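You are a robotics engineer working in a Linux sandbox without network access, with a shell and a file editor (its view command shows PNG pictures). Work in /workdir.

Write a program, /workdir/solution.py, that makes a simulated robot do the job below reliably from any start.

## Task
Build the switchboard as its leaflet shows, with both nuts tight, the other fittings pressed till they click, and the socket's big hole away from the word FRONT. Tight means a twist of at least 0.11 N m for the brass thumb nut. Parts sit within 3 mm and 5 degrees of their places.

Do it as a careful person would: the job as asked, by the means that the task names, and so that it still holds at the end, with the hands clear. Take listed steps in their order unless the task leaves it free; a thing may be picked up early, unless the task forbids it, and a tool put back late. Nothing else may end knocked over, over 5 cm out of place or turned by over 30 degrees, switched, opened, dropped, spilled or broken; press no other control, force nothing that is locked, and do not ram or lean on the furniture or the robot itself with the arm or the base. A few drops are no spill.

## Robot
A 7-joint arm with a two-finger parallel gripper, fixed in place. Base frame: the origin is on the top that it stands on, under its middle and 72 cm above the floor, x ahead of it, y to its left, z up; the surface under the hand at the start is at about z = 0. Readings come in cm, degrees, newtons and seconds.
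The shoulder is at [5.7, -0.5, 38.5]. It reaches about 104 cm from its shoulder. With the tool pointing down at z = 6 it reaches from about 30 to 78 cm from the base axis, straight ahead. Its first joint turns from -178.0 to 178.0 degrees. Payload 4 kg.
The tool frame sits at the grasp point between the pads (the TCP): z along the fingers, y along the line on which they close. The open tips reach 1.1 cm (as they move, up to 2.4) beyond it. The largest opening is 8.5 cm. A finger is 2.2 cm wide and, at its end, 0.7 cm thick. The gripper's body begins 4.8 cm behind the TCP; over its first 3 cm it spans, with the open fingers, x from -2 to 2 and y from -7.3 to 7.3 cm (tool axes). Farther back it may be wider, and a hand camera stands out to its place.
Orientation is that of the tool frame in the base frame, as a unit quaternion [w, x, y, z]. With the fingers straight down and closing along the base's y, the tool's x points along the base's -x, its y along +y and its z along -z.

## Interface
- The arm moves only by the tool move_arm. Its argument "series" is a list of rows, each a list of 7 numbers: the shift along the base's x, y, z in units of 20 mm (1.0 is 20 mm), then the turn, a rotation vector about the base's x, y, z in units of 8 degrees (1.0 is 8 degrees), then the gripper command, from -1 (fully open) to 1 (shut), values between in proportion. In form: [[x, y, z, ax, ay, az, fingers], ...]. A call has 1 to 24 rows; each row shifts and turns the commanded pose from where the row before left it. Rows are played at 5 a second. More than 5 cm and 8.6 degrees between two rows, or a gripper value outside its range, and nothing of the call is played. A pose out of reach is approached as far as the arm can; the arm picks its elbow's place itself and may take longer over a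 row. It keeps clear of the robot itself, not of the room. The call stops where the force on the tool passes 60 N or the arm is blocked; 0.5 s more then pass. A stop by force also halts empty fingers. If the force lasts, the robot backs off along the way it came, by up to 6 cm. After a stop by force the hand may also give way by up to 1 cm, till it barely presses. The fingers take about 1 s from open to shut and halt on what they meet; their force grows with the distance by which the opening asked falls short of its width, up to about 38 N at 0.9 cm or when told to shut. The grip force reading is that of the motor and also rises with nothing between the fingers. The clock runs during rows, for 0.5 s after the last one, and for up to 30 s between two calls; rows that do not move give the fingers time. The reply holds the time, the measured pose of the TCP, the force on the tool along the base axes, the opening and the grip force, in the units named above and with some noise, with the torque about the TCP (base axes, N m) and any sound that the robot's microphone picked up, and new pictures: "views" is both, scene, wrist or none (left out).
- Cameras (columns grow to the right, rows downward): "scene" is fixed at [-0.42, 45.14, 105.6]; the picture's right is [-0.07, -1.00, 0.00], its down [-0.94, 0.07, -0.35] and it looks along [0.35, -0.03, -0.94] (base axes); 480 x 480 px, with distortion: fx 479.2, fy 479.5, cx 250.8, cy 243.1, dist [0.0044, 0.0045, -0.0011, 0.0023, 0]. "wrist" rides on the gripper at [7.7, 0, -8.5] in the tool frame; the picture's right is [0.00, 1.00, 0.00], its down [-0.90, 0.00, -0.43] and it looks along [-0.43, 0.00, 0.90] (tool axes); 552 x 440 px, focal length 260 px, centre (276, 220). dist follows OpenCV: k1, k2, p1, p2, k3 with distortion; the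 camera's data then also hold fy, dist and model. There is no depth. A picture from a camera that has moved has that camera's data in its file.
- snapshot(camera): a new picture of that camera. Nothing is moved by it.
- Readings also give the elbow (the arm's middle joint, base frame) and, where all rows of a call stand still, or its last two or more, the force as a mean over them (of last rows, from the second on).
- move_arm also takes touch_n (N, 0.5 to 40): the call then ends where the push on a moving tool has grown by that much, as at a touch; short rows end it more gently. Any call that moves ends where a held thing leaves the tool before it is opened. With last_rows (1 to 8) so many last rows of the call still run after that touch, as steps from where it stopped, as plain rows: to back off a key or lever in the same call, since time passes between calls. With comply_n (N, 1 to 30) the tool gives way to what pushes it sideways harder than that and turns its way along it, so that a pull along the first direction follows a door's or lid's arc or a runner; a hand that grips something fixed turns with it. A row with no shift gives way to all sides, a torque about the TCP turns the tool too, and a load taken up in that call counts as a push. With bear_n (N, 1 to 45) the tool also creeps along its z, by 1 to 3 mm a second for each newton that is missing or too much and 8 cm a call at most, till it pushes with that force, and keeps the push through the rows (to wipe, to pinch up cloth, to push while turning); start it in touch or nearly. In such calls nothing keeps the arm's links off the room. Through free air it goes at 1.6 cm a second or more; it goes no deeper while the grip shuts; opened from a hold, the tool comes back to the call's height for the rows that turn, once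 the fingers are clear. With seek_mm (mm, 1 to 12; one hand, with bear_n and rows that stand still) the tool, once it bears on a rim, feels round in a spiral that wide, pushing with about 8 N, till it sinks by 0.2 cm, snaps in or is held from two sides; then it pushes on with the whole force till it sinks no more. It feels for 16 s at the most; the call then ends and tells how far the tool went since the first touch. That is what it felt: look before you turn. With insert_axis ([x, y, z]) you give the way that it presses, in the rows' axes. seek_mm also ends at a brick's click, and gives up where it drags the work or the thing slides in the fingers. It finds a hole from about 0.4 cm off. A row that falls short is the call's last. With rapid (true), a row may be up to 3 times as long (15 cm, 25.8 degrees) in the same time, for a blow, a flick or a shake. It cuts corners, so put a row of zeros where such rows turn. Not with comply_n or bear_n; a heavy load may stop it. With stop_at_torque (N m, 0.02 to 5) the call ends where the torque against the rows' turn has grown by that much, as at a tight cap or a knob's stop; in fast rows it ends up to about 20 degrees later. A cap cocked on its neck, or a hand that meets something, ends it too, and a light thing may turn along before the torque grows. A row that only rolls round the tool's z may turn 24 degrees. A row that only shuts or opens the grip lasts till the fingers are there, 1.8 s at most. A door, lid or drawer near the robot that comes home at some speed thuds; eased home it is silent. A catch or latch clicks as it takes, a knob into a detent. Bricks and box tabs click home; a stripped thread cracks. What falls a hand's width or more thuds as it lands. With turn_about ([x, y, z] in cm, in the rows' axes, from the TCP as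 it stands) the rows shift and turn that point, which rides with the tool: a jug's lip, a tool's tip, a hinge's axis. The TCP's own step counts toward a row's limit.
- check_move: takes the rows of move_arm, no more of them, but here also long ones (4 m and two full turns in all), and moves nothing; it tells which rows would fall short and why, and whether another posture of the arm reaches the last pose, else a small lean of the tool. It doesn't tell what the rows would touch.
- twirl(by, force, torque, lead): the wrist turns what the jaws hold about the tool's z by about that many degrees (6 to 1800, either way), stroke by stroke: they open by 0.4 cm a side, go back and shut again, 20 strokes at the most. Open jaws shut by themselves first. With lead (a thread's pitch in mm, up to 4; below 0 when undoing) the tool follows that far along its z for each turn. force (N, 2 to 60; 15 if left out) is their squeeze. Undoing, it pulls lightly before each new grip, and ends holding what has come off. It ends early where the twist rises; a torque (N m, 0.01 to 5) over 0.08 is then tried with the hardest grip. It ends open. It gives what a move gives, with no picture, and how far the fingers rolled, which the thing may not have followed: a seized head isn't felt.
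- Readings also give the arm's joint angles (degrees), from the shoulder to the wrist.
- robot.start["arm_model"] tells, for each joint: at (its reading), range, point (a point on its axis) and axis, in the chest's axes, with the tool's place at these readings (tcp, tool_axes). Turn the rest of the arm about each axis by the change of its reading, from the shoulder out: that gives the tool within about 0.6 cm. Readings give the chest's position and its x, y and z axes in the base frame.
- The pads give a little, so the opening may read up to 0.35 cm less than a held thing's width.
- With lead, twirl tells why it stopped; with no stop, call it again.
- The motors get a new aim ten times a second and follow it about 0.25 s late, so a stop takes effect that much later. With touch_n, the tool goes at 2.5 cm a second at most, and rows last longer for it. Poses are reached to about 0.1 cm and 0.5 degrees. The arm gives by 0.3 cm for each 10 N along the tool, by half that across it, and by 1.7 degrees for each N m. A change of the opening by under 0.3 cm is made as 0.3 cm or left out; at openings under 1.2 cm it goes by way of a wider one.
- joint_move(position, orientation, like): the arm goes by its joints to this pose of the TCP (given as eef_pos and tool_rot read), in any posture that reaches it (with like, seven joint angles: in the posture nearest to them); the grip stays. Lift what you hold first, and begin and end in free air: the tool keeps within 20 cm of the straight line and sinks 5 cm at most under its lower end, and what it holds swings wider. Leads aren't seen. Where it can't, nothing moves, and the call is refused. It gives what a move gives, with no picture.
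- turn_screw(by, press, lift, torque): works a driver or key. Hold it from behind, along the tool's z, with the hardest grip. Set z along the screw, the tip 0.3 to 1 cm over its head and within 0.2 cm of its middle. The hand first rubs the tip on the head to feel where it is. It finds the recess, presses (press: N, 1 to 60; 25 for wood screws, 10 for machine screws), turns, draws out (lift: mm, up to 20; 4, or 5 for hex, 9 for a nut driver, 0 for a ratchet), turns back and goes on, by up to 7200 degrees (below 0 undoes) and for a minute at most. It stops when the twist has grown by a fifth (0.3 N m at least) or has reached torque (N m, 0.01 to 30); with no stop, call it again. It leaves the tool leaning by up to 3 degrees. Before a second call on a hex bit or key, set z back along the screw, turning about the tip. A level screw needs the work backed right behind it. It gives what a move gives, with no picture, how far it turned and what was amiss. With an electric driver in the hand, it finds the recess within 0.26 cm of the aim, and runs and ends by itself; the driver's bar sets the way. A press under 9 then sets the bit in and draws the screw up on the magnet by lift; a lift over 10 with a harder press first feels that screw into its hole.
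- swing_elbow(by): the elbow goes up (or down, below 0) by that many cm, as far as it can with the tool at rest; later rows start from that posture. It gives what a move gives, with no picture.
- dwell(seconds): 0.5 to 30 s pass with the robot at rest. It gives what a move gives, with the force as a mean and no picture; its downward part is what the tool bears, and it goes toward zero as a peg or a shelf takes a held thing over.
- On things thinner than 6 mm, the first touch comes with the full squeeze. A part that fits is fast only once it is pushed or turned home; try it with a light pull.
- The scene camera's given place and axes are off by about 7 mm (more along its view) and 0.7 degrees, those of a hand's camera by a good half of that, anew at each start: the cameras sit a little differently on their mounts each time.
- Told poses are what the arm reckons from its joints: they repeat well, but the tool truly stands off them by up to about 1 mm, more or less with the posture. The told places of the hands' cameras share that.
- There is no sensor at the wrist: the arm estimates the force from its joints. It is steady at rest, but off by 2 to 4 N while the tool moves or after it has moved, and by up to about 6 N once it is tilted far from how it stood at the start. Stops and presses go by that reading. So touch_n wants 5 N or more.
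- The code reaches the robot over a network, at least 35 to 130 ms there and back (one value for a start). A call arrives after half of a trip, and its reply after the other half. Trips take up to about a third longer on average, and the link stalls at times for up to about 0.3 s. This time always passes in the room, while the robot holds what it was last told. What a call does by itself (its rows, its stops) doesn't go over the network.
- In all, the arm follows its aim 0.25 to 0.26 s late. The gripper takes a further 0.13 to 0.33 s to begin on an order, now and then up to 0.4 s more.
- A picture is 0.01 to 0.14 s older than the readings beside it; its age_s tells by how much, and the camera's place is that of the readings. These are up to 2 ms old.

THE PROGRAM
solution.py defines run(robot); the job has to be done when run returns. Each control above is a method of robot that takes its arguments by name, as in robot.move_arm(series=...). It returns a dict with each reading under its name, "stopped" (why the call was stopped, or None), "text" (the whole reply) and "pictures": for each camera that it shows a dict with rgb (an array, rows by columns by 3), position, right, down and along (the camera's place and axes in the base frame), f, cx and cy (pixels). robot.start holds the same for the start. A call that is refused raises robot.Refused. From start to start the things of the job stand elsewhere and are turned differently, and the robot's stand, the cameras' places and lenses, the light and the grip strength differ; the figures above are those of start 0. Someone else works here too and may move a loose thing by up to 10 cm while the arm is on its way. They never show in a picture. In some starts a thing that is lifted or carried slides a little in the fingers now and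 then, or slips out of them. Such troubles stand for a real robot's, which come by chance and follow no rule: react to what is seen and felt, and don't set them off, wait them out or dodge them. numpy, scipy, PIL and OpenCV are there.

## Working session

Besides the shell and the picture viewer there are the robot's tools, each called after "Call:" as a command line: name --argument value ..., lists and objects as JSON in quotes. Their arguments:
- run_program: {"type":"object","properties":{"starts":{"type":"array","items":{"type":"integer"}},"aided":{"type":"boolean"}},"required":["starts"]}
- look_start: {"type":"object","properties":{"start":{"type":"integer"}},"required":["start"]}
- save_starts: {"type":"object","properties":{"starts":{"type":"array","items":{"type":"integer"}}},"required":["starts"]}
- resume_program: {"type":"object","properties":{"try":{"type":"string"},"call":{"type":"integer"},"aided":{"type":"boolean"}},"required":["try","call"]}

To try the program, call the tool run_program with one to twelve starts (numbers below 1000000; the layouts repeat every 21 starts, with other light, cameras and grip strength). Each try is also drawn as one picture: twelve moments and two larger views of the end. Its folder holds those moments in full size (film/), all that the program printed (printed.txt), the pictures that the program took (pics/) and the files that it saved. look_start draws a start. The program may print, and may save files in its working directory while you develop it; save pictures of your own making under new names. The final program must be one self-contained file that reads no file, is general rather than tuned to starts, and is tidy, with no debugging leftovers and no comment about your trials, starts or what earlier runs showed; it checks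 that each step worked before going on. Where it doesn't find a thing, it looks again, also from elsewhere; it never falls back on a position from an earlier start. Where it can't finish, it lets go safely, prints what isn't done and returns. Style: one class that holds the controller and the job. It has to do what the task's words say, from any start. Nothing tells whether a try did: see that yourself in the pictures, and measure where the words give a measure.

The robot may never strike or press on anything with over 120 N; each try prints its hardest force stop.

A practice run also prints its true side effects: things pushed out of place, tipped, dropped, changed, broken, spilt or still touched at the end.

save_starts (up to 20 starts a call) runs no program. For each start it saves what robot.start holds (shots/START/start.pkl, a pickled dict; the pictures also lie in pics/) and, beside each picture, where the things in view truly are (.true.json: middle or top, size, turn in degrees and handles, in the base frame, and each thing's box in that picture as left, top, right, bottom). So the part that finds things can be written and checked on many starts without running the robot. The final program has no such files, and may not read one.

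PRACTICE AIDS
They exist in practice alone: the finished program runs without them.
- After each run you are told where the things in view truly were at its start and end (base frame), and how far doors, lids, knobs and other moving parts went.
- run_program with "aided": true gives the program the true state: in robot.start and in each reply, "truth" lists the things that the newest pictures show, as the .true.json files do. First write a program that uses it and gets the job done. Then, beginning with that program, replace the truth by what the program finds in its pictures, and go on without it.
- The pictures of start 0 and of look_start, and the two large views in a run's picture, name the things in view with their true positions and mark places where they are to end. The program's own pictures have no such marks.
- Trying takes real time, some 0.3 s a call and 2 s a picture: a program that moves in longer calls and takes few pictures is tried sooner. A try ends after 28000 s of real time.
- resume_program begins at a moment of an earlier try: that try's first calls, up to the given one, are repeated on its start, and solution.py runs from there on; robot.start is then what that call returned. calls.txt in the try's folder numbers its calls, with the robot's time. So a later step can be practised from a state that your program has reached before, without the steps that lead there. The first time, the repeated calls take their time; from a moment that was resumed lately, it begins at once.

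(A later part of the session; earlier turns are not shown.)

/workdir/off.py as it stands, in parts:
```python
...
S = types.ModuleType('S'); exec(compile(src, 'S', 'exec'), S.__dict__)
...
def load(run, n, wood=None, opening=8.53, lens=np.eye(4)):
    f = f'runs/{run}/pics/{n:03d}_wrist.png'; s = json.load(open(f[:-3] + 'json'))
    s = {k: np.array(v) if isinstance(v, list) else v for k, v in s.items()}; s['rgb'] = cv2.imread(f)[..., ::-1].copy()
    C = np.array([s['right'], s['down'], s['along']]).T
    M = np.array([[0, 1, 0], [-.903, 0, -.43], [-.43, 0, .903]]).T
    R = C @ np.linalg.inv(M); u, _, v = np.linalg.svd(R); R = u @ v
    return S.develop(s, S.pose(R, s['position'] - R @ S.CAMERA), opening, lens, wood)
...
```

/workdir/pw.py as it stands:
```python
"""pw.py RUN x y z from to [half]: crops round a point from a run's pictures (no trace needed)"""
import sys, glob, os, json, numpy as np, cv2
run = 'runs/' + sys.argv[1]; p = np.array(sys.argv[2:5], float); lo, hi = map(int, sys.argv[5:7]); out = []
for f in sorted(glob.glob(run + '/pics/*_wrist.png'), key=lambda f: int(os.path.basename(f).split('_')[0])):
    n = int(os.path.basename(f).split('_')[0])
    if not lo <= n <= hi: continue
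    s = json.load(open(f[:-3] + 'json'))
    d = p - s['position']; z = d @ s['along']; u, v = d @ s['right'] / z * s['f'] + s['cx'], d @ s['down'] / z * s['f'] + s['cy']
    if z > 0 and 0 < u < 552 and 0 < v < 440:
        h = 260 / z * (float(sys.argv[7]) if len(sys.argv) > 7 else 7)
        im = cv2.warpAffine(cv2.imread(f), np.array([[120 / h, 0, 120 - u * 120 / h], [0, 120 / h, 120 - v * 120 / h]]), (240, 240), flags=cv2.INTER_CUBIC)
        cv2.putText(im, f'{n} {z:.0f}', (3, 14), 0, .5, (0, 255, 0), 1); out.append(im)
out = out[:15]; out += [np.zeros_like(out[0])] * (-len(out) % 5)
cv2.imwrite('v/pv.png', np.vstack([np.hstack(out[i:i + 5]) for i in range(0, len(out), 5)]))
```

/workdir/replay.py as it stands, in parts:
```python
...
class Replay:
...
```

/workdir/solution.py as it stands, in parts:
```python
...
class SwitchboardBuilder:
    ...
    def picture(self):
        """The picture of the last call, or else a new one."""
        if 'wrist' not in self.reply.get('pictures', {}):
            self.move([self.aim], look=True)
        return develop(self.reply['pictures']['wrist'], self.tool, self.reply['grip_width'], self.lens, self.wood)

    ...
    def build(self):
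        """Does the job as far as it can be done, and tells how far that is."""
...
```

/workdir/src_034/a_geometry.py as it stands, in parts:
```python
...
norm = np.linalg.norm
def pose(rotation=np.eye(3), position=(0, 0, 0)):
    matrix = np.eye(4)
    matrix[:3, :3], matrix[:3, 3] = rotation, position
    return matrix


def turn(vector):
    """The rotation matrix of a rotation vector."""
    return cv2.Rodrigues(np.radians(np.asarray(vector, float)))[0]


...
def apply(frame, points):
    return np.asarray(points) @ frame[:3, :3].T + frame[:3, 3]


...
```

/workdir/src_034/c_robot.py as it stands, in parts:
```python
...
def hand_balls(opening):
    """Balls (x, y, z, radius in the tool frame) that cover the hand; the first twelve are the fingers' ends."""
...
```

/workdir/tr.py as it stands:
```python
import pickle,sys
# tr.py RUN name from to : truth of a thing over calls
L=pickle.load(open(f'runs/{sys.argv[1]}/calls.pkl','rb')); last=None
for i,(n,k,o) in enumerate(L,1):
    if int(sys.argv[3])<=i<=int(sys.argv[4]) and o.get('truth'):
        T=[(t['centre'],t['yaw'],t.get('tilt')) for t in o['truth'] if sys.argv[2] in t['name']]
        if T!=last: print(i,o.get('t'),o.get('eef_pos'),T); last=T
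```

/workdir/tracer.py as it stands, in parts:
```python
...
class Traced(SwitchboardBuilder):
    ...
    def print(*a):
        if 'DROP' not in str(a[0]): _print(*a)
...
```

```bash
cd /workdir && python3 tr.py 036_start163 sleeve 100 1100 | grep -v "\[\]$" | cut -c1-110 | head -5; grep -n "DROP\|!!" runs/036_start163/trace.txt | grep -v "travel: DROP" | sed -n 5,14p | cut -c1-120; python3 nc.py "terminal" 22 036_start163 036_start161 036_start165 033_start140 033_start141 033_start142
```

```text
108 251.7 [31.17, 9.44, 10.02] [([30.8, 7.5, 1.7], -90.0, 0)]
375 1144.5 [27.61, 15.33, 17.36] [([30.8, 7.5, 1.7], -90.0, 0)]
387 1175.8 [32.48, 13.79, 13.13] [([30.8, 7.5, 1.7], -90.0, 0)]
411 1227.3 [27.68, 11.23, 19.48] [([31.7, 5.4, 0.8], -157.0, 90)]
419 1252.7 [30.98, 9.71, 26.41] [([31.7, 5.4, 0.8], -157.0, 90)]
360:DROP nut row 0/13 at [ 14.55 -18.15   6.76]
415:DROP nut row 6/15 at [ 0.39 -4.7   9.89]
477:!! #264 t929 take: the fingers met something on the way to the rocker
511:DROP rocker row 7/12 at [-9.49  0.05 14.42]
579:!! #364 t1119 travel: the rocker slipped out of the fingers
643:DROP rocker row 3/20 at [22.28  8.09 11.45]
913:DROP indicator row 2/8 at [21.53 17.52  9.81]
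914:!! #561 t1535 unwind: DROP
1155:!! #660 t1812 take: the rocker slipped out of the fingers
1223:DROP regulator row 0/13 at [-18.89 -14.64  10.29]
```

View /workdir/v/a.png

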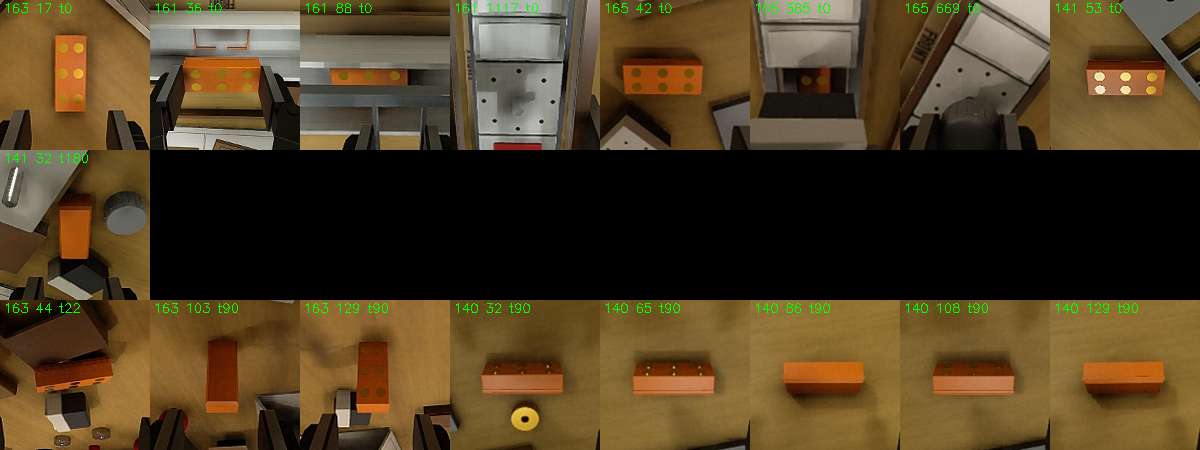

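```bash
cd /workdir && awk '/^#38[0-9] /{on=1} /^#41[2-9] /{on=0} on' runs/036_start163/trace.txt | grep -v "^    \|follow_ass\|check " | sed -E 's/ +/ /g; s/ t[0-9]+ / /' | cut -c1-140 | head -24; python3 pw.py 036_start163 31 9 1.7 385 450 9
```

```text
#384 take() -> True w4.51 [-1.84 -0. 3.65] rot[40.52 0. -0. ]
#384 plan_set_down(-7.050000000000001) -> P[35.33 18.32 3.88][ -43. 15. -109.] 
 #385 swing q[ 36 59 8 117 -11 47 8]
#388 travel() -> True P[35.33 18.32 6.38][ -43. 15. -109.] q[104 74 49 124 -24 16 -91] 
 #389 move_ {'touch_n': 7} z4.01 F[-0.4, 1.5, 2.4] w4.51 stopped in row 7: the force on the tool changed by as much as was asked; 's line, a
#391 plan_grasp() -> grasp[ 31. 35. 5. -0. -0. -71.] fin1 p0 sk0 w4.5 c4 
 #392 swing q[ 84 58 15 123 56 35 -170]
#394 travel() -> True P[36.04 17.72 11.65][ -0. -0. -71.] q[ 16 38 -20 124 33 22 -103] c99 max[ 99 66 33 140 81 34 200] end[ 22 47 -10 125 4
#394 recognise() -> rocker[36.36 17.59 1.91] y-39.5 up1.00 ag0.86 tr1.44 
#394 plan_grasp() -> grasp[ 31. 35. 5. -0. -0. -70.] fin1 p0 sk0 w4.5 c2 
 #397 move_ {'touch_n': 10} z4.68 F[-1.2, 0.5, 0.8] w6.08 
#399 take() -> True w4.48 [0.38 0. 4.68] rot[-0. 0. -0.]
 #401 move_ {} z14.21 F[-1.6, 0.3, 0.7] w5.95 heard: thud
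DROP rocker row 3/20 at [22.28 8.09 11.45]
!! #401 travel: DROP
#403 travel() -> True P[34.6 19.43 19.5 ][ 0. 0. -64.] q[ 8 29 -34 121 26 37 -91] 
#405 travel() -> True P[26.71 23.3 19.5 ][ 0. 0. -18.] q[ 12 31 -50 127 39 39 -59] 
#405 take_stock([2], [37.32 21.37 0. ], 24) -> None 
#405 search(rocker, -7.050000000000001) -> None 
#405 plan_grasp() -> grasp[ 45. 42. 3. -11. 40. 16.] fin0 p-42 sk0 w4.5 c117 
 #406 swing q[ 31 23 -22 128 17 32 -36]
#408 travel() -> True P[27.69 15.53 7.79][-10. 41. 14.] q[ 34 61 -19 101 26 66 -11] 
#408 take_stock([1], [24.4 9.71 1.1 ], 14) -> None 
#408 recognise() -> None 
```

View /workdir/v/pv.png

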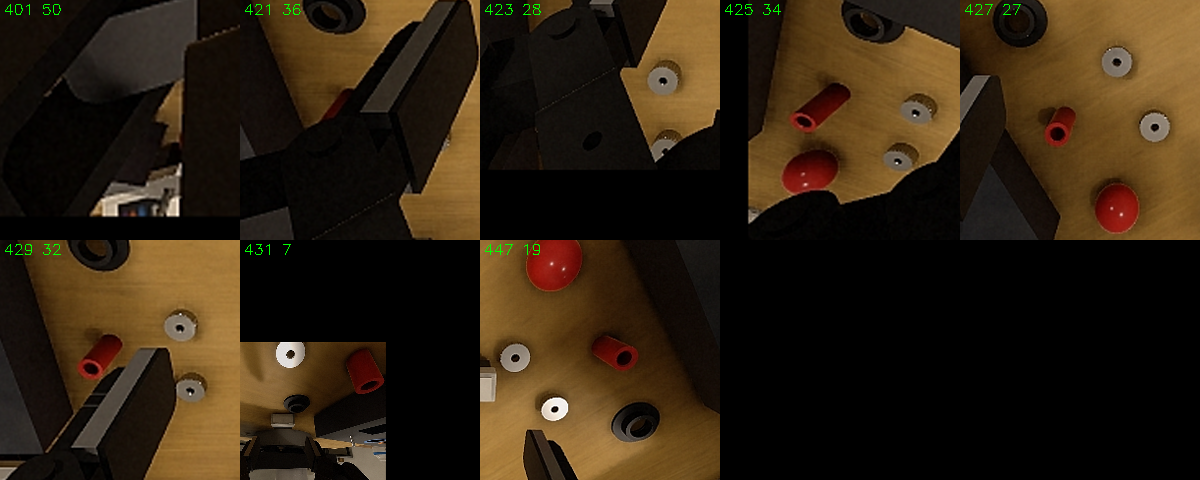

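```bash
cd /workdir && cat > x4.py <<'E'
from off import *
import pickle
from scipy.spatial.transform import Rotation as R
L = pickle.load(open('runs/036_start163/calls.pkl', 'rb'))
def T(o): w, x, y, z = o['tool_rot']; return S.pose(R.from_quat([x, y, z, w]).as_matrix(), o['eef_pos'])
P = np.array([[30.8, 7.5, z] for z in (1, 2, 3.4)]); cur = None
for i, (n, k, o) in enumerate(L[380:412], 381):
    if 'eef_pos' not in o: continue
    if n == 'move_arm' and cur is not None:
        best = (99,)
        for r in k['series']:
            for _ in range(3):
                cur = S.pose(S.turn(np.array(r[3:6]) * 8 / 3) @ cur[:3, :3], cur[:3, 3] + np.array(r[:3]) * 2 / 3)
                B = S.hand_balls(o['grip_width']); D = np.linalg.norm(S.apply(cur, B[:, :3])[:, None] - P, axis=2).min(1) - B[:, 3] - .6
                best = min(best, (D.min().round(1), int(D.argmin())))
        if best[0] < 6: print(i, best, o['eef_pos'], [l for l in o['text'].split('\n') if l.startswith('heard')])
    cur = T(o)
    for t in o.get('truth') or []:
        if 'rocker' in t['name'] and t['centre'][1] < 30 and i > 399: print('   ', i, t['centre'], t['tilt'])
E
python3 x4.py
```

```text
382 (np.float64(4.0), 20) [18.47, 9.15, 2.45] []
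383 (np.float64(4.1), 20) [18.47, 9.12, 2.48] []
384 (np.float64(4.3), 20) [20.44, 10.07, 5.77] []
387 (np.float64(5.8), 15) [32.48, 13.79, 13.13] []
    401 [24.4, 9.5, 1.6] 108
    403 [24.4, 9.5, 1.6] 108
    405 [24.4, 9.5, 1.6] 108
    406 [24.4, 9.5, 1.6] 108
408 (np.float64(5.3), 1) [27.74, 15.52, 7.69] []
    408 [24.4, 9.5, 1.6] 108
410 (np.float64(5.5), 1) [31.25, 13.02, 22.56] []
    410 [24.4, 9.5, 1.6] 108
    411 [24.4, 9.5, 1.6] 108
```

```bash
cd /workdir && cat replay.py | cut -c1-220; cat upto.py | cut -c1-200; grep -n "DROP grid" -A3 runs/036_start166/trace.txt | cut -c1-150; grep "TRUE ('grid" runs/036_start166/trace.txt | cut -c1-300
```

```text
"""replay.py SOLFILE RUN...: replays logged runs, and saves the state at each measure_hold into RUN/holds.pkl"""
import sys, pickle, glob, json, copy, re, os, importlib.util, numpy as np, cv2
def load(path):
    spec = importlib.util.spec_from_file_location('sol', path); m = importlib.util.module_from_spec(spec); sys.modules['sol']=m; spec.loader.exec_module(m); return m
class Done(BaseException): pass
class Refused(Exception): pass
def pic(run, name):
    j = json.load(open(f'{run}/pics/{name}.json')); return j, cv2.imread(f'{run}/pics/{name}.png')[..., ::-1].copy()
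class Replay:
    Refused = Refused
    def __init__(s, run):
        s.log = pickle.load(open(run + '/calls.pkl', 'rb')); s.n = 0; s.run = run
        s.names = [os.path.basename(f)[:-4] for f in sorted(glob.glob(run + '/pics/*_wrist.png'), key=lambda f: int(os.path.basename(f).split('_')[0]))][1:]
        st = run.split('start')[-1]
        s.start = pickle.load(open(f'{run}/start.pkl' if os.path.exists(f'{run}/start.pkl') else f'shots/{st}/start.pkl', 'rb'))
    def __getattr__(s, name):
        def f(**k):
            if s.n >= len(s.log): raise Done
            nm, kk, o = s.log[s.n]; s.n += 1
            if nm != name: print('diverged at', s.n, nm, name); raise Done
            if 'wrist' in o.get('pictures', {}):
                s.last = s.names.pop(0); o['pictures']['wrist']['rgb'] = pic(s.run, s.last)[1]
            return o
        return f
if __name__ == '__main__':
    m = load(sys.argv[1])
    for run in sys.argv[2:]:
        r = Replay(run); out = []
        class B(m.SwitchboardBuilder):
            def measure_hold(s, picture):
                d = dict(run=run, name=r.last, shot=picture.shot, tool=s.tool, opening=s.reply['grip_width'], lens=s.lens, wood=s.wood, kind=s.held.kind,
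                         prior=s.grasp.hold.copy(), width=s.grasp.width, truth=s.reply.get('truth'), base=s.base.pose.copy(), step=s.steps[0])
                ok = super().measure_hold(picture); d['post'] = s.grasp.hold.copy(); out.append(d); return ok
            def recognise(s, part):
                seen = super().recognise(part)
                if seen:
                    P = s.picture(); recs.append(dict(run=run, name=r.last, shot=P.shot, tool=s.tool, opening=s.reply['grip_width'], lens=s.lens, wood=s.wood, kind=seen.kind, pose=seen.pose.copy(), truth=s.reply.get('tru
                return seen
        recs = []
        try: B(r).build()
        except Done: pass
        pickle.dump(out, open(run + '/holds.pkl', 'wb')); pickle.dump(recs, open(run + '/recs.pkl', 'wb')); print(run, len(out), r.n, len(r.log))
"""upto.py RUN call: replays a run with its own solution up to a call, pickles the builder's state into v/state_RUN_call.pkl"""
import sys, pickle
from replay import *
run, n = 'runs/' + sys.argv[1], int(sys.argv[2])
m = load(run + '/solution.py'); r = Replay(run); r.log = r.log[:n]
b = m.SwitchboardBuilder(r)
try: b.build()
except Done: pass
S = dict(b.__dict__); S.pop('robot'); pickle.dump(S, open(f'v/state_{sys.argv[1]}_{n}.pkl', 'wb')); print(r.n)
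91:DROP grid row 7/29 at [ -4.67 -13.65  11.77]
92-!! #69 t153 travel: DROP
93-  #70 swing q[ 62  40 -17 110  12  33 -37]
94-#72 t158 travel() -> True P[19.68 31.32 19.5 ][ 0.  0. -6.] q[ 50  26 -21 123  16  33 -22] 
TRUE ('grid', 0) [([-5.3, -21.9, 0.4], 0), ([-5.3, -21.6, 3.7], 0), ([-5.3, -17.0, 1.2], 18)]
```

```bash
cd /workdir && cat > cap.py <<'E'
"""cap.py RUN from to: replays a traced run, saves the state at each take_stock / recognise between two calls"""
import sys, pickle, copy
from replay import *
run, lo, hi = 'runs/' + sys.argv[1], int(sys.argv[2]), int(sys.argv[3])
m = load(run + '/solution.py'); r = Replay(run); r.log = r.log[:hi]; out = []
def state(s): return copy.deepcopy({k: v for k, v in s.__dict__.items() if k not in ('robot', 'lines', 'distances', 'rng')})
class B(m.Traced):
    def dump(s): pass
    def take_stock(s, pictures, *a, **k):
        if r.n >= lo: out.append(('stock', r.n, state(s), pictures, a))
        return super().take_stock(pictures, *a, **k)
    def recognise(s, part):
        if r.n >= lo: out.append(('rec', r.n, state(s), [s.picture()], copy.deepcopy(part)))
        return super().recognise(part)
try: B(r).build()
except Done: pass
pickle.dump(out, open(f'v/cap_{sys.argv[1]}.pkl', 'wb')); print(run, r.n, len(out))
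E
grep -n "DROP knob" -A1 runs/036_start162/trace.txt | cut -c1-60; grep "!!.*search" runs/036_start16{1,2,6}/trace.txt | cut -c1-70; grep "DROP nut" -A1 runs/036_start161/trace.txt | cut -c1-60; grep "complete(nut" runs/036_start161/trace.txt | cut -c1-60
```

```text
1049:DROP knob row 7/12 at [-1.16 -0.07 13.83]
1050-!! #732 t1826 travel: DROP
runs/036_start161/trace.txt:!! #337 t817 search: the nut is not in sig
runs/036_start161/trace.txt:!! #438 t1009 search: the nut is not in si
runs/036_start161/trace.txt:!! #537 t1196 search: the nut is not in si
runs/036_start162/trace.txt:!! #904 t2287 search: the knob is not in s
runs/036_start162/trace.txt:!! #1019 t2544 search: the knob is not in 
runs/036_start166/trace.txt:!! #147 t335 search: the grid is not in si
runs/036_start166/trace.txt:!! #220 t512 search: the grid is not in si
DROP nut row 4/15 at [ 9.04  3.32 11.87]
!! #104 t207 travel: DROP
#238 t630 complete(nut, -12.4, 1) -> None 
```

```bash
cd /workdir && wc -l src/*.py && cat ed.py && cat build.py && cat mocks.sh
```

```text
    67 src/a_geometry.py
   117 src/b_shapes.py
   145 src/c_robot.py
   329 src/d_vision.py
   209 src/e_search.py
   240 src/f_plan.py
   856 src/g_job.py
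  1963 total
def sub(f,a,b,n=1):
    s=open(f).read(); assert s.count(a)>=1,(f,a); open(f,'w').write(s.replace(a,b) if n==0 else s.replace(a,b,n))
def between(f,a,b,new):
    s=open(f).read(); i=s.index(a); j=s.index(b,i); open(f,'w').write(s[:i]+new+s[j:])
a,b,c,d,e,f,g=['/workdir/src/'+n for n in 'a_geometry.py b_shapes.py c_robot.py d_vision.py e_search.py f_plan.py g_job.py'.split()]
t,m='/workdir/tracer.py','/workdir/mock.py'
"""python3 build.py [final | drops[=kind,kind] | kinds...]"""
import os,sys
s=''.join(open('/workdir/src/'+f).read() for f in sorted(os.listdir('/workdir/src')) if f.endswith('.py'))
A=sys.argv[1:]; D=[a for a in A if a.startswith('drops')]; A=[a for a in A if a not in D]
drops=(repr(D[0][6:].split(',')) if '=' in D[0] else 'list(HANDLING)') if D else '[]'
if A!=['final']: s+=f'\nONLY = {A!r}\nDROPS = {drops}\n'+open('/workdir/tracer.py').read()
open('/workdir/solution.py','w').write(s); compile(s,'solution.py','exec'); print(len(s.split('\n')),'lines')
#!/bin/bash
# runs mocks two at a time
printf '%s\n' "$@" | xargs -P2 -I{} sh -c 'timeout 260 python3 mock.py {} 2>&1 | cut -c1-330 || echo "{} timeout"'
```

```bash
cd /workdir && cat src/g_job.py
```

```text
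# ---------------------------------------------------------------------------------------------
# The controller and the job

ATTEMPTS = 8
WORK_RADIUS = 55
ASSEMBLY_SPREAD = (.3, .3, .06, .05, .05, .6)
HOLD_SPREAD = (.15, .06, .1, .4, 1.5, .6)


class SwitchboardBuilder:
    """Surveys the table, then fetches, lines up and fits the parts in the leaflet's order.

    A step that goes wrong raises a RuntimeError; the hand is then freed and the step begun again.
    """

    def __init__(self, robot):
        self.robot = robot
        self.reply = robot.start
        self.aim = self.tool = self.measured_pose()
        self.opening = OPEN
        self.lens, self.wood = np.eye(4), None
        self.free = blank_map()
        self.distances = distances_of(self.free)
        self.base = self.grid = self.held = self.grasp = self.lost = None
        self.loose, self.hints, self.decoys, self.blocks = [], [], [], []
        self.refused = np.zeros((0, 4, 4))
        self.steps = list(LEAFLET)
        self.module_widths = []
        self.clicks = self.pops = 0
        self.doubts = []

    # ----- Talking to the robot

    def measured_pose(self):
        w, x, y, z = self.reply['tool_rot']
        return pose(Rotation.from_quat([x, y, z, w]).as_matrix(), self.reply['eef_pos'])

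    def height_over(self, frame):
        return self.tool[2, 3] - frame[2, 3]

    def call(self, control, **arguments):
        """Runs a control, and notes where the tool is, what was heard and whether the part is still held."""
        self.reply = getattr(self.robot, control)(**arguments)
        self.tool = self.measured_pose()
        text = self.reply['text']
        self.listen(text)
        if self.reply['stopped'] or 'out of reach' in text or control != 'move_arm' or 'bear_n' in arguments:
            self.aim = self.tool
        if self.held:
            self.held.pose = self.tool @ self.grasp.hold
            if self.reply['grip_width'] < .5 * self.grasp.width or 'left the tool' in (self.reply['stopped'] or ''):
                self.lost, self.held = self.held, None
                raise RuntimeError(f'the {self.lost.kind} slipped out of the fingers')
        return not self.reply['stopped'] and 'out of reach' not in text

    def listen(self, text):
        """Counts the catches that have taken, and those that have let go again."""
        sounds = ' '.join(line for line in text.split('\n') if line.startswith('heard'))
        self.clicks += sounds.count('snap') + sounds.count('click')
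        self.pops += sounds.count('pop')

    def rows_to(self, path, step=4.9, angle=8.5):
        rows, start = [], self.aim
        fingers = float(np.clip(1 - 2 * self.opening / OPEN, -1, 1))
        for end, length in zip(path, np.broadcast_to(step, len(path))):
            shift, rotation = end[:3, 3] - start[:3, 3], turn_between(start, end)
            count = int(np.ceil(max(norm(shift) / length, norm(rotation) / angle, 1e-6)))
            rows += [[*(shift / count / 2).tolist(), *(rotation / count / 8).tolist(), fingers]] * count
            start = end
        return rows

    def move(self, path, step=4.9, rest=0, look=False, **guards):
        """Moves the tool along some poses and rests for some rows; tells whether it got to the end."""
        rows = self.rows_to([*path, *[path[-1]] * (3 if look else rest)], step if np.isscalar(step) else
                            [*step, *[1] * (3 if look else rest)])
        self.aim = path[-1]
        for first in range(0, len(rows), 24):
            views = {'views': 'wrist'} if look and first + 24 >= len(rows) else {}
            if not self.call('move_arm', series=rows[first:first + 24], **views, **guards):
                return False
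        return True

    def set_fingers(self, opening):
        self.opening = opening
        self.move([self.aim], rest=2)

    def settle(self, goal):
        """Brings the tool's measured pose, not just its aim, to a goal."""
        self.move([goal], step=1.2, rest=2)
        if not within(self.tool, shifted(goal, Z * self.height_over(goal)), .03, .2):
            self.move([goal @ inv(self.tool) @ self.aim], step=1.2, rest=2)

    def picture(self):
        """The picture of the last call, or else a new one."""
        if 'wrist' not in self.reply.get('pictures', {}):
            self.move([self.aim], look=True)
        return develop(self.reply['pictures']['wrist'], self.tool, self.reply['grip_width'], self.lens, self.wood)

    def in_reach(self, path):
        picked = np.unique(np.linspace(0, len(path) - 1, 22).round().astype(int))
        rows = self.rows_to([path[index] for index in picked], 99, 179)
        text = self.robot.check_move(series=rows)['text']
        self.listen(text)
        return 'every row is in reach' in text

    # ----- Getting about

    def roots(self):
        return [root for root in (self.base, self.grid) if root]

    def assembly(self):
        return [member for root in self.roots() for member in [root, *root.riders]]

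    def scenery(self, but=None):
        return [thing for thing in self.assembly() + self.loose if thing is not but]

    def room(self, tools, opening, but=None, load=np.zeros((0, 4))):
        return clearance(tools, opening, self.distances, self.scenery(but) + self.blocks, load)

    def room_on(self, path):
        """The room along a path for the hand as it is now, with the table counted in."""
        load = part_balls(self.held, self.grasp.hold) if self.held else np.zeros((0, 4))
        opening = self.grasp.width if self.held else max(self.opening, self.reply['grip_width'])
        lowest = np.minimum(table_room(path, opening), carried(path, load[:, :3])[..., 2].min(1, initial=99))
        return np.minimum(self.room(path, opening, load=load), np.minimum(lowest, path[:, 2, 3] - 2) + .5)

    def effort(self, tools):
        """The strain of some poses, raised near those that have turned out to be out of reach."""
        apart = norm((tools[:, None] - self.refused) * [1.6, 1.6, 1.6, .25], axis=(2, 3))
        return strain(tools) + 80 * np.exp(-apart).sum(1)

    def whereabouts(self):
        """The aim in polar terms, with the twist counted as far round as the joints have gone."""
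        here, joints = polar(self.aim[None])[0], self.reply['joint angles']
        here[5] += 360 * round((joints[4] + joints[6] - here[5]) / 360)
        return here

    def routes(self, goal):
        """The best ways to a pose in polar terms, with the room along them: up, perhaps inwards, over and down."""
        ends = np.array([self.whereabouts(), goal])
        pulls = [np.outer(which, pull) for which in ((1, 0), (0, 1), (1, 1))
                 for pull in ((0, -10), (0, -22), (9, -14), (-9, -14), (0, 8))]
        highest, options, routes = ends[:, 2].max(), [], []
        for floor, rise, pair in product((0, highest), (0, 3, 7, 13, 24), [np.zeros((2, 2)), *pulls]):
            tops = ends.copy()
            tops[:, 2] = np.minimum(np.maximum(ends[:, 2], floor) + rise, max(highest, 36))
            corners = np.array([ends[0], tops[0], *(tops + np.c_[pair, np.zeros((2, 4))]), tops[1], ends[1]])
            options.append((norm(np.diff(corners[:, :3], axis=0), axis=1).sum() / 4, corners))
        for length, corners in sorted(options, key=lambda option: option[0]):
            if len(routes) > 2 and length > routes[0][0] + 4:
                break
            path = trace(corners)
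            room = self.room_on(path)
            away = norm(path[:, None, :3, 3] - path[[0, -1], :3, 3], axis=2)
            lack = np.minimum((room[[0, -1]] + .25 * away).min(1), 2.5) - room
            cost = length + 10 * (np.maximum(lack, 0) ** 2).sum() + 100 * (strain(path[1:]) >= 50).sum()
            routes = sorted(routes + [(cost, path, room)], key=lambda route: route[0])
        return [route[1:] for route in routes[:12] if route[0] < routes[0][0] + 40]

    def raise_elbow(self):
        """Brings the elbow back up when it has drifted aside, unless that would straighten the wrist."""
        sunk = forearm(self.aim[None])[1][0, 2] - self.reply['elbow'][2]
        if sunk > 2 and droop(self.aim[None])[0] > 15 and self.reply['joint angles'][5] > 0:
            self.call('swing_elbow', by=40)

    def unwind(self):
        """Brings the arm into its plain posture; tells whether it was out of it."""
        _, _, swivel, _, roll, bend, _ = self.reply['joint angles']
        if max(abs(swivel), abs(roll)) < 12 and bend > 25:
            return False
        azimuth, *_, twist = self.whereabouts()
        azimuth = np.clip(azimuth, -85, 85)
        stages = from_polar(np.array([[azimuth, radius, height, 0, 0, np.clip(twist, -120, 120)]
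                                      for radius, height in ((42, 16), (36, 16), (48, 16), (40, 28))]))
        low = stages[:3][self.room_on(stages[:3]) > 2.5]
        for stage in [*low[:1], stages[3]]:
            if self.follow_route(stage):
                self.call('swing_elbow', by=40)
                return True
        self.move(self.routes(np.array([azimuth, 28, 31, 0, -29, twist]))[0][0])
        x, y, z, w = Rotation.from_matrix(self.aim[:3, :3]).as_quat()
        with suppress(self.robot.Refused):
            self.call('joint_move', position=self.aim[:3, 3].tolist(), orientation=[w, x, y, z],
                      like=[float(angle) for angle in (azimuth, 8, 0, 128, 0, 15, wrap(twist))])
        return True

    def follow_route(self, goal, then=(), look=False):
        """Takes the best route that suits the arm's joints as they are; tells whether there is one."""
        routes = self.routes(polar(goal[None])[0])
        costs = []
        for path, _ in routes:
            if min(costs, default=np.inf) > len(costs) or len(costs) < 3:
                costs.append(posture_cost(self.reply['joint angles'], np.array([*path, *then]), self.distances))
        for index in np.argsort(costs + np.arange(len(costs)))[:3]:
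            path, room = routes[index]
            if costs[index] < 50 and self.in_reach([*path, *then]):
                if not self.move(path, np.where(room < 1.5, 2.5, 4.9), look=look):
                    raise RuntimeError('the arm was stopped on its way')
                return True
        return False

    def travel(self, goal, then=(), look=False):
        """Goes round the obstacles to a pose from which some further poses are in reach; tells whether it could."""
        self.raise_elbow()
        if self.follow_route(goal, then, look) or (self.unwind() and self.follow_route(goal, then, look)):
            return True
        self.refused = np.array([*self.refused, [goal, *then][bool(then)]])
        return False

    def look_from(self, eye, point, heading=None):
        """Takes a picture of a point from as near to an eye's place, and to a heading, as there is room."""
        tools, costs = [], []
        inward = (SHOULDER - point) * [1, 1, 0] / norm((SHOULDER - point)[:2])
        for turned, pitch, rise, pull in product(range(0, 360, 30), (0, 20, 40, 60), (0, 7, 15), (0, 8, 18, 30, -10)):
            axes = tool_axes(turned, pitch)
            place = eye + Z * rise + inward * pull
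            ray = (point - place) @ axes
            if ray[2] > 0 and -.55 < ray[0] / ray[2] < .1 and abs(ray[1]) < .6 * ray[2]:
                tools.append(pose(axes, place - axes @ CAMERA))
                costs.append(rise + 1.5 * abs(pull) + (0 if heading is None else abs(wrap(turned - heading)) / 8))
        tools = np.array(tools)
        costs += (squeeze_cost(np.minimum(self.room(tools, OPEN), tools[:, 2, 3] - 9), 3)
                  + norm((polar(tools) - self.whereabouts())[:, 3:], axis=1) / 40)
        self.opening = OPEN
        for _ in range(8):
            if self.travel(tools[(costs + self.effort(tools)).argmin()], look=True):
                return self.picture()
        raise RuntimeError('a view is out of reach')

    # ----- Finding the parts

    def look_around(self, offset):
        """Takes pictures of the table from an outer and an inner arc; a view that is barred is tried again later."""
        scene = self.robot.start['pictures']['scene']
        middle = bearing(scene['position'] - scene['along'] * scene['position'][2] / scene['along'][2] - SHOULDER)
        azimuths = np.linspace(max(middle + offset - 62, -92), min(middle + offset + 54, 92), 4)
        if self.whereabouts()[0] > azimuths.mean():
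            azimuths = azimuths[::-1]
        goals, pictures = [], []
        for radius, height, pitch, arc in ((47, 44, 33, azimuths), (36, 41, 5, azimuths[::-1])):
            for azimuth in arc:
                axes = tool_axes(azimuth, pitch)
                eye = SHOULDER * [1, 1, 0] + turn(Z * azimuth) @ [radius, 0, height]
                goals.append(polar(pose(axes, eye - axes @ CAMERA)[None])[0])
        self.move([shifted(self.aim, Z * max(0, 33 - self.aim[2, 3]))])
        for goal in goals:
            if self.move(trace(np.array([self.whereabouts(), goal])), look=True):
                pictures.append(self.picture())
            elif len(goals) < 14:
                goals.append(goal)
        return pictures or [self.picture()]

    def survey(self, attempt):
        """Looks over the table, measures the base and lists the parts."""
        pictures = self.look_around(offset=(0, -18, 18, -60, 60)[attempt % 5])
        self.wood = table_tone(np.vstack([tones_of(picture.rgb)[::2, ::2] for picture in pictures]))
        pictures = [develop(picture.shot, picture.tool, picture.opening, self.lens, self.wood) for picture in pictures]
        long_parts = []
        for kind in LONG:
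            long_parts += filter(None, [find_long(kind, pictures, long_parts, SHOULDER + 20 * X, 62)])
        long_parts = [part for part in long_parts if part.trust > LIKELY / 2]
        if not long_parts or long_parts[0].kind != 'base':
            raise RuntimeError('the base is not in sight')
        self.base, *self.loose = long_parts
        self.calibrate(pictures, (5, 4, 3, 2))
        self.update_map(pictures)
        self.calibrate(pictures + self.study_base(), (4, 3, 2, 2))
        self.take_stock(pictures, middle_of(self.base), WORK_RADIUS + 10)
        clear_over_leaflet(self.free, self.base.pose)
        self.distances = distances_of(self.free)

    def calibrate(self, pictures, reaches):
        """Finds how the camera sits on the hand, from the edges of the long parts."""
        self.lens = fit_edges(pictures, self.scenery(), ON_TABLE, reaches=reaches, lens=self.lens)
        for picture in pictures:
            mount(picture, self.lens)

    def update_map(self, pictures):
        for picture in pictures:
            carve(self.free, picture, self.scenery())
        self.distances = distances_of(self.free)

    def study_base(self):
        """Looks at the base from both sides, and turns its frame so that FRONT is at the front."""
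        pictures = []
        for attempt in range(3):
            frame = self.base.pose
            ends = sorted((1, -1), key=lambda end: -self.aim[:3, 0] @ frame[:3, 0] * end)
< truncated lines 290-556 >
...norm(spots - middle_of(self.base), axis=1)) / 12
        costs += 3 * np.maximum(9 - room, 0)
        chosen = [index for index in np.argsort(costs) if room[index] > 3.5][:60 if part.kind in LONG else 25]
        rest_cost = rest_costs(part.kind, hold[None], opening)[0]
        tilt, quarters = rests_of(part.kind)[rest_cost.argmin()]
        frames = np.array([level(*spots[index], yaw) @ resting(part.kind, tilt)
                           for index in chosen for yaw in range(0, 360, 20)])
        tools = frames @ inv(hold)
        starts = np.array([backed_off(tool, 5) for tool in tools])
        room = np.minimum(self.room(tools, opening, load=part_balls(part, hold)), self.room(starts, opening))
        costs = (np.repeat(costs[chosen], 18) + np.maximum(self.effort(tools), strain(starts)) + squeeze_cost(room, 2.5)
                 + norm((polar(tools) - self.whereabouts())[:, 3:], axis=1) / 40)
        options, here = [], self.whereabouts()
        for _ in range(30):
            index = costs.argmin()
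            onward = self.plan_grasp(new_thing(part.kind, frames[index]), x)
            route = trace(np.array([here, here + [0, 0, 5, 0, 0, 0], *polar(np.array([starts[index], tools[index]]))]))
            awkward = min(posture_cost(self.reply['joint angles'], route, self.distances), 50) / 4
            later = (onward.cost if onward else 999) + awkward
            options.append((costs[index] + later, index))
            if later < 100 * quarters + 22 + 12 * (quarters > 0) + len(options):
                break
            costs[index % 18::18] += 2
            costs[index] = np.inf
        return tools[min(options)[1]]

    def set_down(self, x):
        """Sets the held part down on the table, and notes where it stands.

        An early touch may be a thing in the way; if it comes again elsewhere, the part hangs low in the fingers.
        """
        part, slack = self.held, 1.2
        for _ in range(12):
            place = self.plan_set_down(x)
            if not self.travel(shifted(place, 2.5 * Z), then=[place, backed_off(place, 5)]):
                continue
            self.move([shifted(place, -.1 * Z)], step=.4, touch_n=7)
            if self.height_over(place) < slack:
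                part.pose = place @ self.grasp.hold
                self.loose.append(part)
                self.let_go(opening_for(self.grasp.width))
                return
            slack = self.height_over(place) + .6
            self.blocks.append(new_thing('socket', level(*middle_of(part)[:2])))
            self.move([shifted(self.aim, 3 * Z)], step=1.5)
        raise RuntimeError(f'there is no place to set the {part.kind} down')

    # ----- Fitting

    def measure_hold(self, picture):
        """Measures how the part sits in the fingers, where it may have slid; tells whether it could."""
        pivot = self.tool @ pose(position=Z * (tip_reach(self.grasp.width) - .4))
        start, axes = self.tool @ self.grasp.first_hold, tool_axes(bearing(self.tool[:3, 0]))
        guesses = []
        for offset in product((0, .3, -.3), (0,), (0, .45, .9)):
            guess = new_thing(self.held.kind, shifted(start, axes @ offset))
            fit_edges([picture], [guess], HOLD_SPREAD, axes=axes, reaches=(5, 3, 2))
            motion = inv(pivot) @ guess.pose @ inv(start) @ pivot
            aside, _, out = motion[:3, 3]
            guess.trust = guess.agreement - .38 * abs(aside) - max(-.6 * out, .33 * out) - .5 * abs(motion[0, 2])
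            guesses.append(guess)
        best = max(guesses, key=lambda guess: guess.trust)
        self.held.pose, self.held.agreement, self.grasp.hold = best.pose, best.agreement, inv(self.tool) @ best.pose
        return best.agreement > .2

    def line_up(self, kind, x):
        """Brings the held part over its place, by what the camera shows of both; returns the tool's pose at home."""
        way = HANDLING[kind]
        lift = Z * (way.hover - way.seat)
        seats = self.seats(kind, x, self.grasp.hold)
        for _ in seats:
            seat = seats[(self.seat_costs(kind, seats, self.grasp.opening)
                          + np.abs(polar(seats)[:, 5] - self.whereabouts()[5]) / 40).argmin()]
            if self.travel(shifted(seat, lift), then=[seat], look=True):
                break
        else:
            raise RuntimeError(f'the place of the {kind} is out of reach')
        for _ in range(4):
            picture = self.picture()
            if not self.measure_hold(picture):
                raise RuntimeError(f'the {kind} has shifted in the fingers')
            self.grasp.hold = inv(self.tool) @ read_marks([picture], self.held).pose
            if self.held.kind != kind or self.held.pose[2, 2] < 0:
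                raise RuntimeError(f'the part in the hand is no upright {kind}')
            if not self.follow_assembly([picture]):
                self.find_assembly()
            seats = self.seats(kind, x, self.grasp.hold)
            seat = min(seats, key=lambda seat: difference(seat, self.tool)[1])
            if -seat[2, 2] < np.cos(np.radians(way.lean + 14)):
                raise RuntimeError(f'the {kind} has turned in the fingers')
            if within(self.tool, shifted(seat, lift), .5, 2.5):
                return seat
            if within(self.tool, shifted(seat, lift), 2, 30):
                self.move([shifted(seat, lift)], step=1.2, look=True)
            elif not self.travel(shifted(seat, lift), then=[seat], look=True):
                break
        raise RuntimeError(f'the {kind} could not be lined up')

    def find_assembly(self):
        """Finds the base after it has been moved, and carries over what is on it."""
        self.move([shifted(self.aim, 14 * Z)], look=True)
        pictures, before = [self.picture()], self.base.pose
        guesses = [new_thing('base', before @ level(x, y, 0, yaw))
                   for x, y, yaw in product(range(-8, 9, 8), range(-8, 9, 8), range(-30, 31, 5))]
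        masks = [unexplained(pictures[0], [self.held] if self.held else [])]
        best = max((match(pictures, masks, guesses[k:k + 13], 5)[0] for k in range(0, len(guesses), 13)),
                   key=lambda guess: guess.score)
        self.place_assembly([best.pose] * 2)
        if not (self.follow_assembly(pictures) and self.follow_assembly(pictures)):
            raise RuntimeError('the base is not where it was')

    def feel_for_place(self):
        self.move([self.aim], rest=2, bear_n=10, seek_mm=4, insert_axis=[0, 0, -1])

    def insert(self, kind, seat):
        """Lowers the part into its place, feeling for it if it meets the rim; tells whether it went in."""
        way = HANDLING[kind]
        gap = way.mouth - way.seat
        above, slack = shifted(seat, Z * (gap + .35)), min(.6 * gap, .6)
        self.move([shifted(seat, Z * self.height_over(seat))], step=1.2)
        if not self.move([above], step=.5, touch_n=10):
            return False
        self.settle(above)
        self.move([shifted(self.aim, -Z * (gap + .5))], step=.25, touch_n=7)
        if self.height_over(seat) > slack:
            self.feel_for_place()
        return self.height_over(seat) <= slack

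    def push(self, force, depth):
        """Pushes down till the force is there, then eases off."""
        if self.move([shifted(self.aim, -Z * depth)], step=.15, touch_n=force):
            self.move([self.tool], rest=1)

    def push_in_grip(self, seat, forces):
        """Pushes the held part with growing force; tells whether it has clicked."""
        for force in forces:
            if not self.latched():
                self.push(force, self.height_over(seat) + force / 15)
        return self.latched()

    def snap_in(self, seat):
        """Pushes home a part that may be resting on a rim too low to feel; tells whether it has clicked."""
        if not self.push_in_grip(seat, (20, 28)):
            self.feel_for_place()
        return self.push_in_grip(seat, (28,))

    def latched(self):
        return self.clicks > self.pops

    def press(self, part, force):
        """Presses on a fitted part with the finger tips; tells whether it sits in its place."""
        contact = part.pose @ part.contact
        above = shifted(contact, 3.4 * Z)
        self.opening = HANDLING[part.kind].presser
        if not within(self.aim, above, 8, 20) and not self.travel(above, then=[contact]):
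            return False
        self.move([shifted(self.aim, Z * max((above - self.aim)[2, 3], 0)), above], step=2, rest=4)
        self.move([shifted(contact, -.1 * Z)], step=.4, touch_n=6)
        self.push(force, self.height_over(contact) + 2)
        height = self.height_over(contact)
        self.move([above], step=1.5)
        return abs(height) < .5

    def press_home(self, kind, seat):
        """Presses a part till it clicks, first in the grip, then from above; tells whether it is in its place."""
        part = self.held
        if kind not in SHALLOW:
            self.push_in_grip(seat, (20, 28))
        part.pose = seat @ self.grasp.hold
        part.contact = inv(part.pose) @ pressing_pose(part, seat[:3, :3])
        self.let_go(self.grasp.width + 1.2)
        seated = True
        for force in (30, 36, 40, 40):
            if not self.latched() or self.pops and force == 30:
                seated = self.press(part, force)
        if self.pops and self.grid:
            for rank, neighbour in enumerate(reversed(self.grid.riders)):
                if not (rank and self.latched()):
                    self.press(neighbour, 30)
        return self.latched() or (seated and kind != 'knob')

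    def twirl(self, way):
        """Turns the nut on (1) or off (-1) till the twist rises or it comes free; returns the angle.

        The hand creeps along the stud as it twirls, so its height is set anew every few strokes.
        """
        angle, height = 0, self.tool[2, 3]
        for _ in range(12):
            self.call('twirl', by=450 * way, force=15, lead=NUT_PITCH * 10 * way, torque=.2)
            angle += abs(self.reply['fingers rolled'])
            if 'shut on nothing' in (self.reply['stopped'] or ''):
                self.set_fingers(self.opening)
            elif self.reply['stopped']:
                break
            followed = way * NUT_PITCH * min(angle / 360, NUT_TURNS)
            self.move([shifted(self.tool, Z * (height - followed - self.tool[2, 3]))], rest=1)
        return angle

    def tighten(self, seat):
        """Lets the nut sit on its stud, and twirls it down; tells whether it got tight at the thread's end.

        A nut that binds early or never gets tight is taken off again.
        """
        nut, self.held, width = self.held, None, self.grasp.width
        self.set_fingers(width + .9)
        frame = level(*nut.pose[:2, 3], HANDLING['nut'].seat)
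        start = pose(tool_axes(bearing(seat[:3, 0])), frame[:3, 3] + Z * (.18 + tip_reach(width)))
        self.settle(start)
        tight = self.twirl(1) > .7 * NUT_TURNS * 360 and 'rose to the torque' in (self.reply['stopped'] or '')
        if not tight:
            self.twirl(-1)
            if abs(self.reply['grip_width'] - width) < .3:
                self.held, self.opening = nut, 0
                self.grasp.hold = self.grasp.first_hold = inv(start) @ frame
                raise RuntimeError('the nut does not run down its stud')
        self.let_go(width + 1.2)
        return tight

    def fit(self, kind, x):
        """Fits the held part and adds it to the assembly."""
        part, way = self.held, HANDLING[kind]
        self.clicks = self.pops = 0
        for tries_left in (2, 1, 0):
            seat = self.line_up(kind, x)
            if self.insert(kind, seat) and (kind not in SHALLOW or self.snap_in(seat) or not tries_left):
                break
            self.move([shifted(self.aim, Z * (way.hover - way.seat - self.height_over(seat)))], step=.8)
        else:
            raise RuntimeError(f'the {kind} does not go in')
        if kind == 'grid':
            if self.height_over(seat) > .3:
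                raise RuntimeError('the grid does not go down')
            self.let_go(self.grasp.width + 1.2)
            self.grid = part
            part.pose = self.base.pose @ level(0, 0, RIM)
            return
        if not (self.tighten(seat) if kind == 'nut' else self.press_home(kind, seat)):
            self.lost = part
            raise RuntimeError(f'the {kind} is not fast')
        if kind == 'nut':
            part.pose = self.base.pose @ level(x, 0, GRID_TOP)
        elif not self.latched():
            self.doubts.append(kind)
        (self.base if kind in ('terminal', 'nut') else self.grid).riders.append(part)

    # ----- The job

    def free_hand(self, x=0):
        """Lifts the hand out of whatever it was doing, and sets down what it holds."""
        if self.aim[2, 3] < 13:
            self.move([shifted(backed_off(self.aim, 0 if self.held else 3), 3 * Z)], step=.5, touch_n=25)
        if self.held:
            self.set_down(x)

    def complete(self, kind, x, attempt):
        """Fetches and fits one part."""
        if attempt % 3 == 0:
            self.refused = self.refused[:0]
        if attempt:
            self.free_hand(x)
        self.fetch(kind, x)
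        self.fit(kind, x)

    def persist(self, task, *arguments):
        """Does a task, beginning again after each setback; tells whether it got done."""
        for attempt in range(ATTEMPTS):
            try:
                task(*arguments, attempt)
                return True
            except (RuntimeError, self.robot.Refused) as error:
                print(f'Setback: {error}.')
        return False

    def withdraw(self, attempt):
        """Leaves the hand empty and clear of the work; what can't be set down elsewhere is lowered where it is."""
        if self.held and attempt > 2:
            self.held = None
            self.move([shifted(self.aim, -Z * self.aim[2, 3])], step=.5, touch_n=7)
            self.let_go(opening_for(self.grasp.width))
        self.free_hand()
        azimuth = np.clip(self.whereabouts()[0], -80, 80)
        places = from_polar(np.array([[azimuth, radius, 28, 0, 0, 0] for radius in (42, 36, 50)]))
        if self.base and not any(self.travel(place) for place in places):
            self.move([shifted(self.aim, 5 * Z)], step=1.5)

    def build(self):
        """Does the job as far as it can be done, and tells how far that is."""
        if self.persist(self.survey):
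            while self.steps and self.persist(self.complete, *self.steps[0]):
                self.steps.pop(0)
        self.persist(self.withdraw)
        if self.steps:
            print(f'Not fitted: {", ".join(kind for kind, _ in self.steps)}.')
        if self.doubts:
            print(f'In place, but no click was heard: {", ".join(self.doubts)}.')
        if not self.steps and not self.doubts:
            print('The switchboard is built.')


def run(robot):
    SwitchboardBuilder(robot).build()
```

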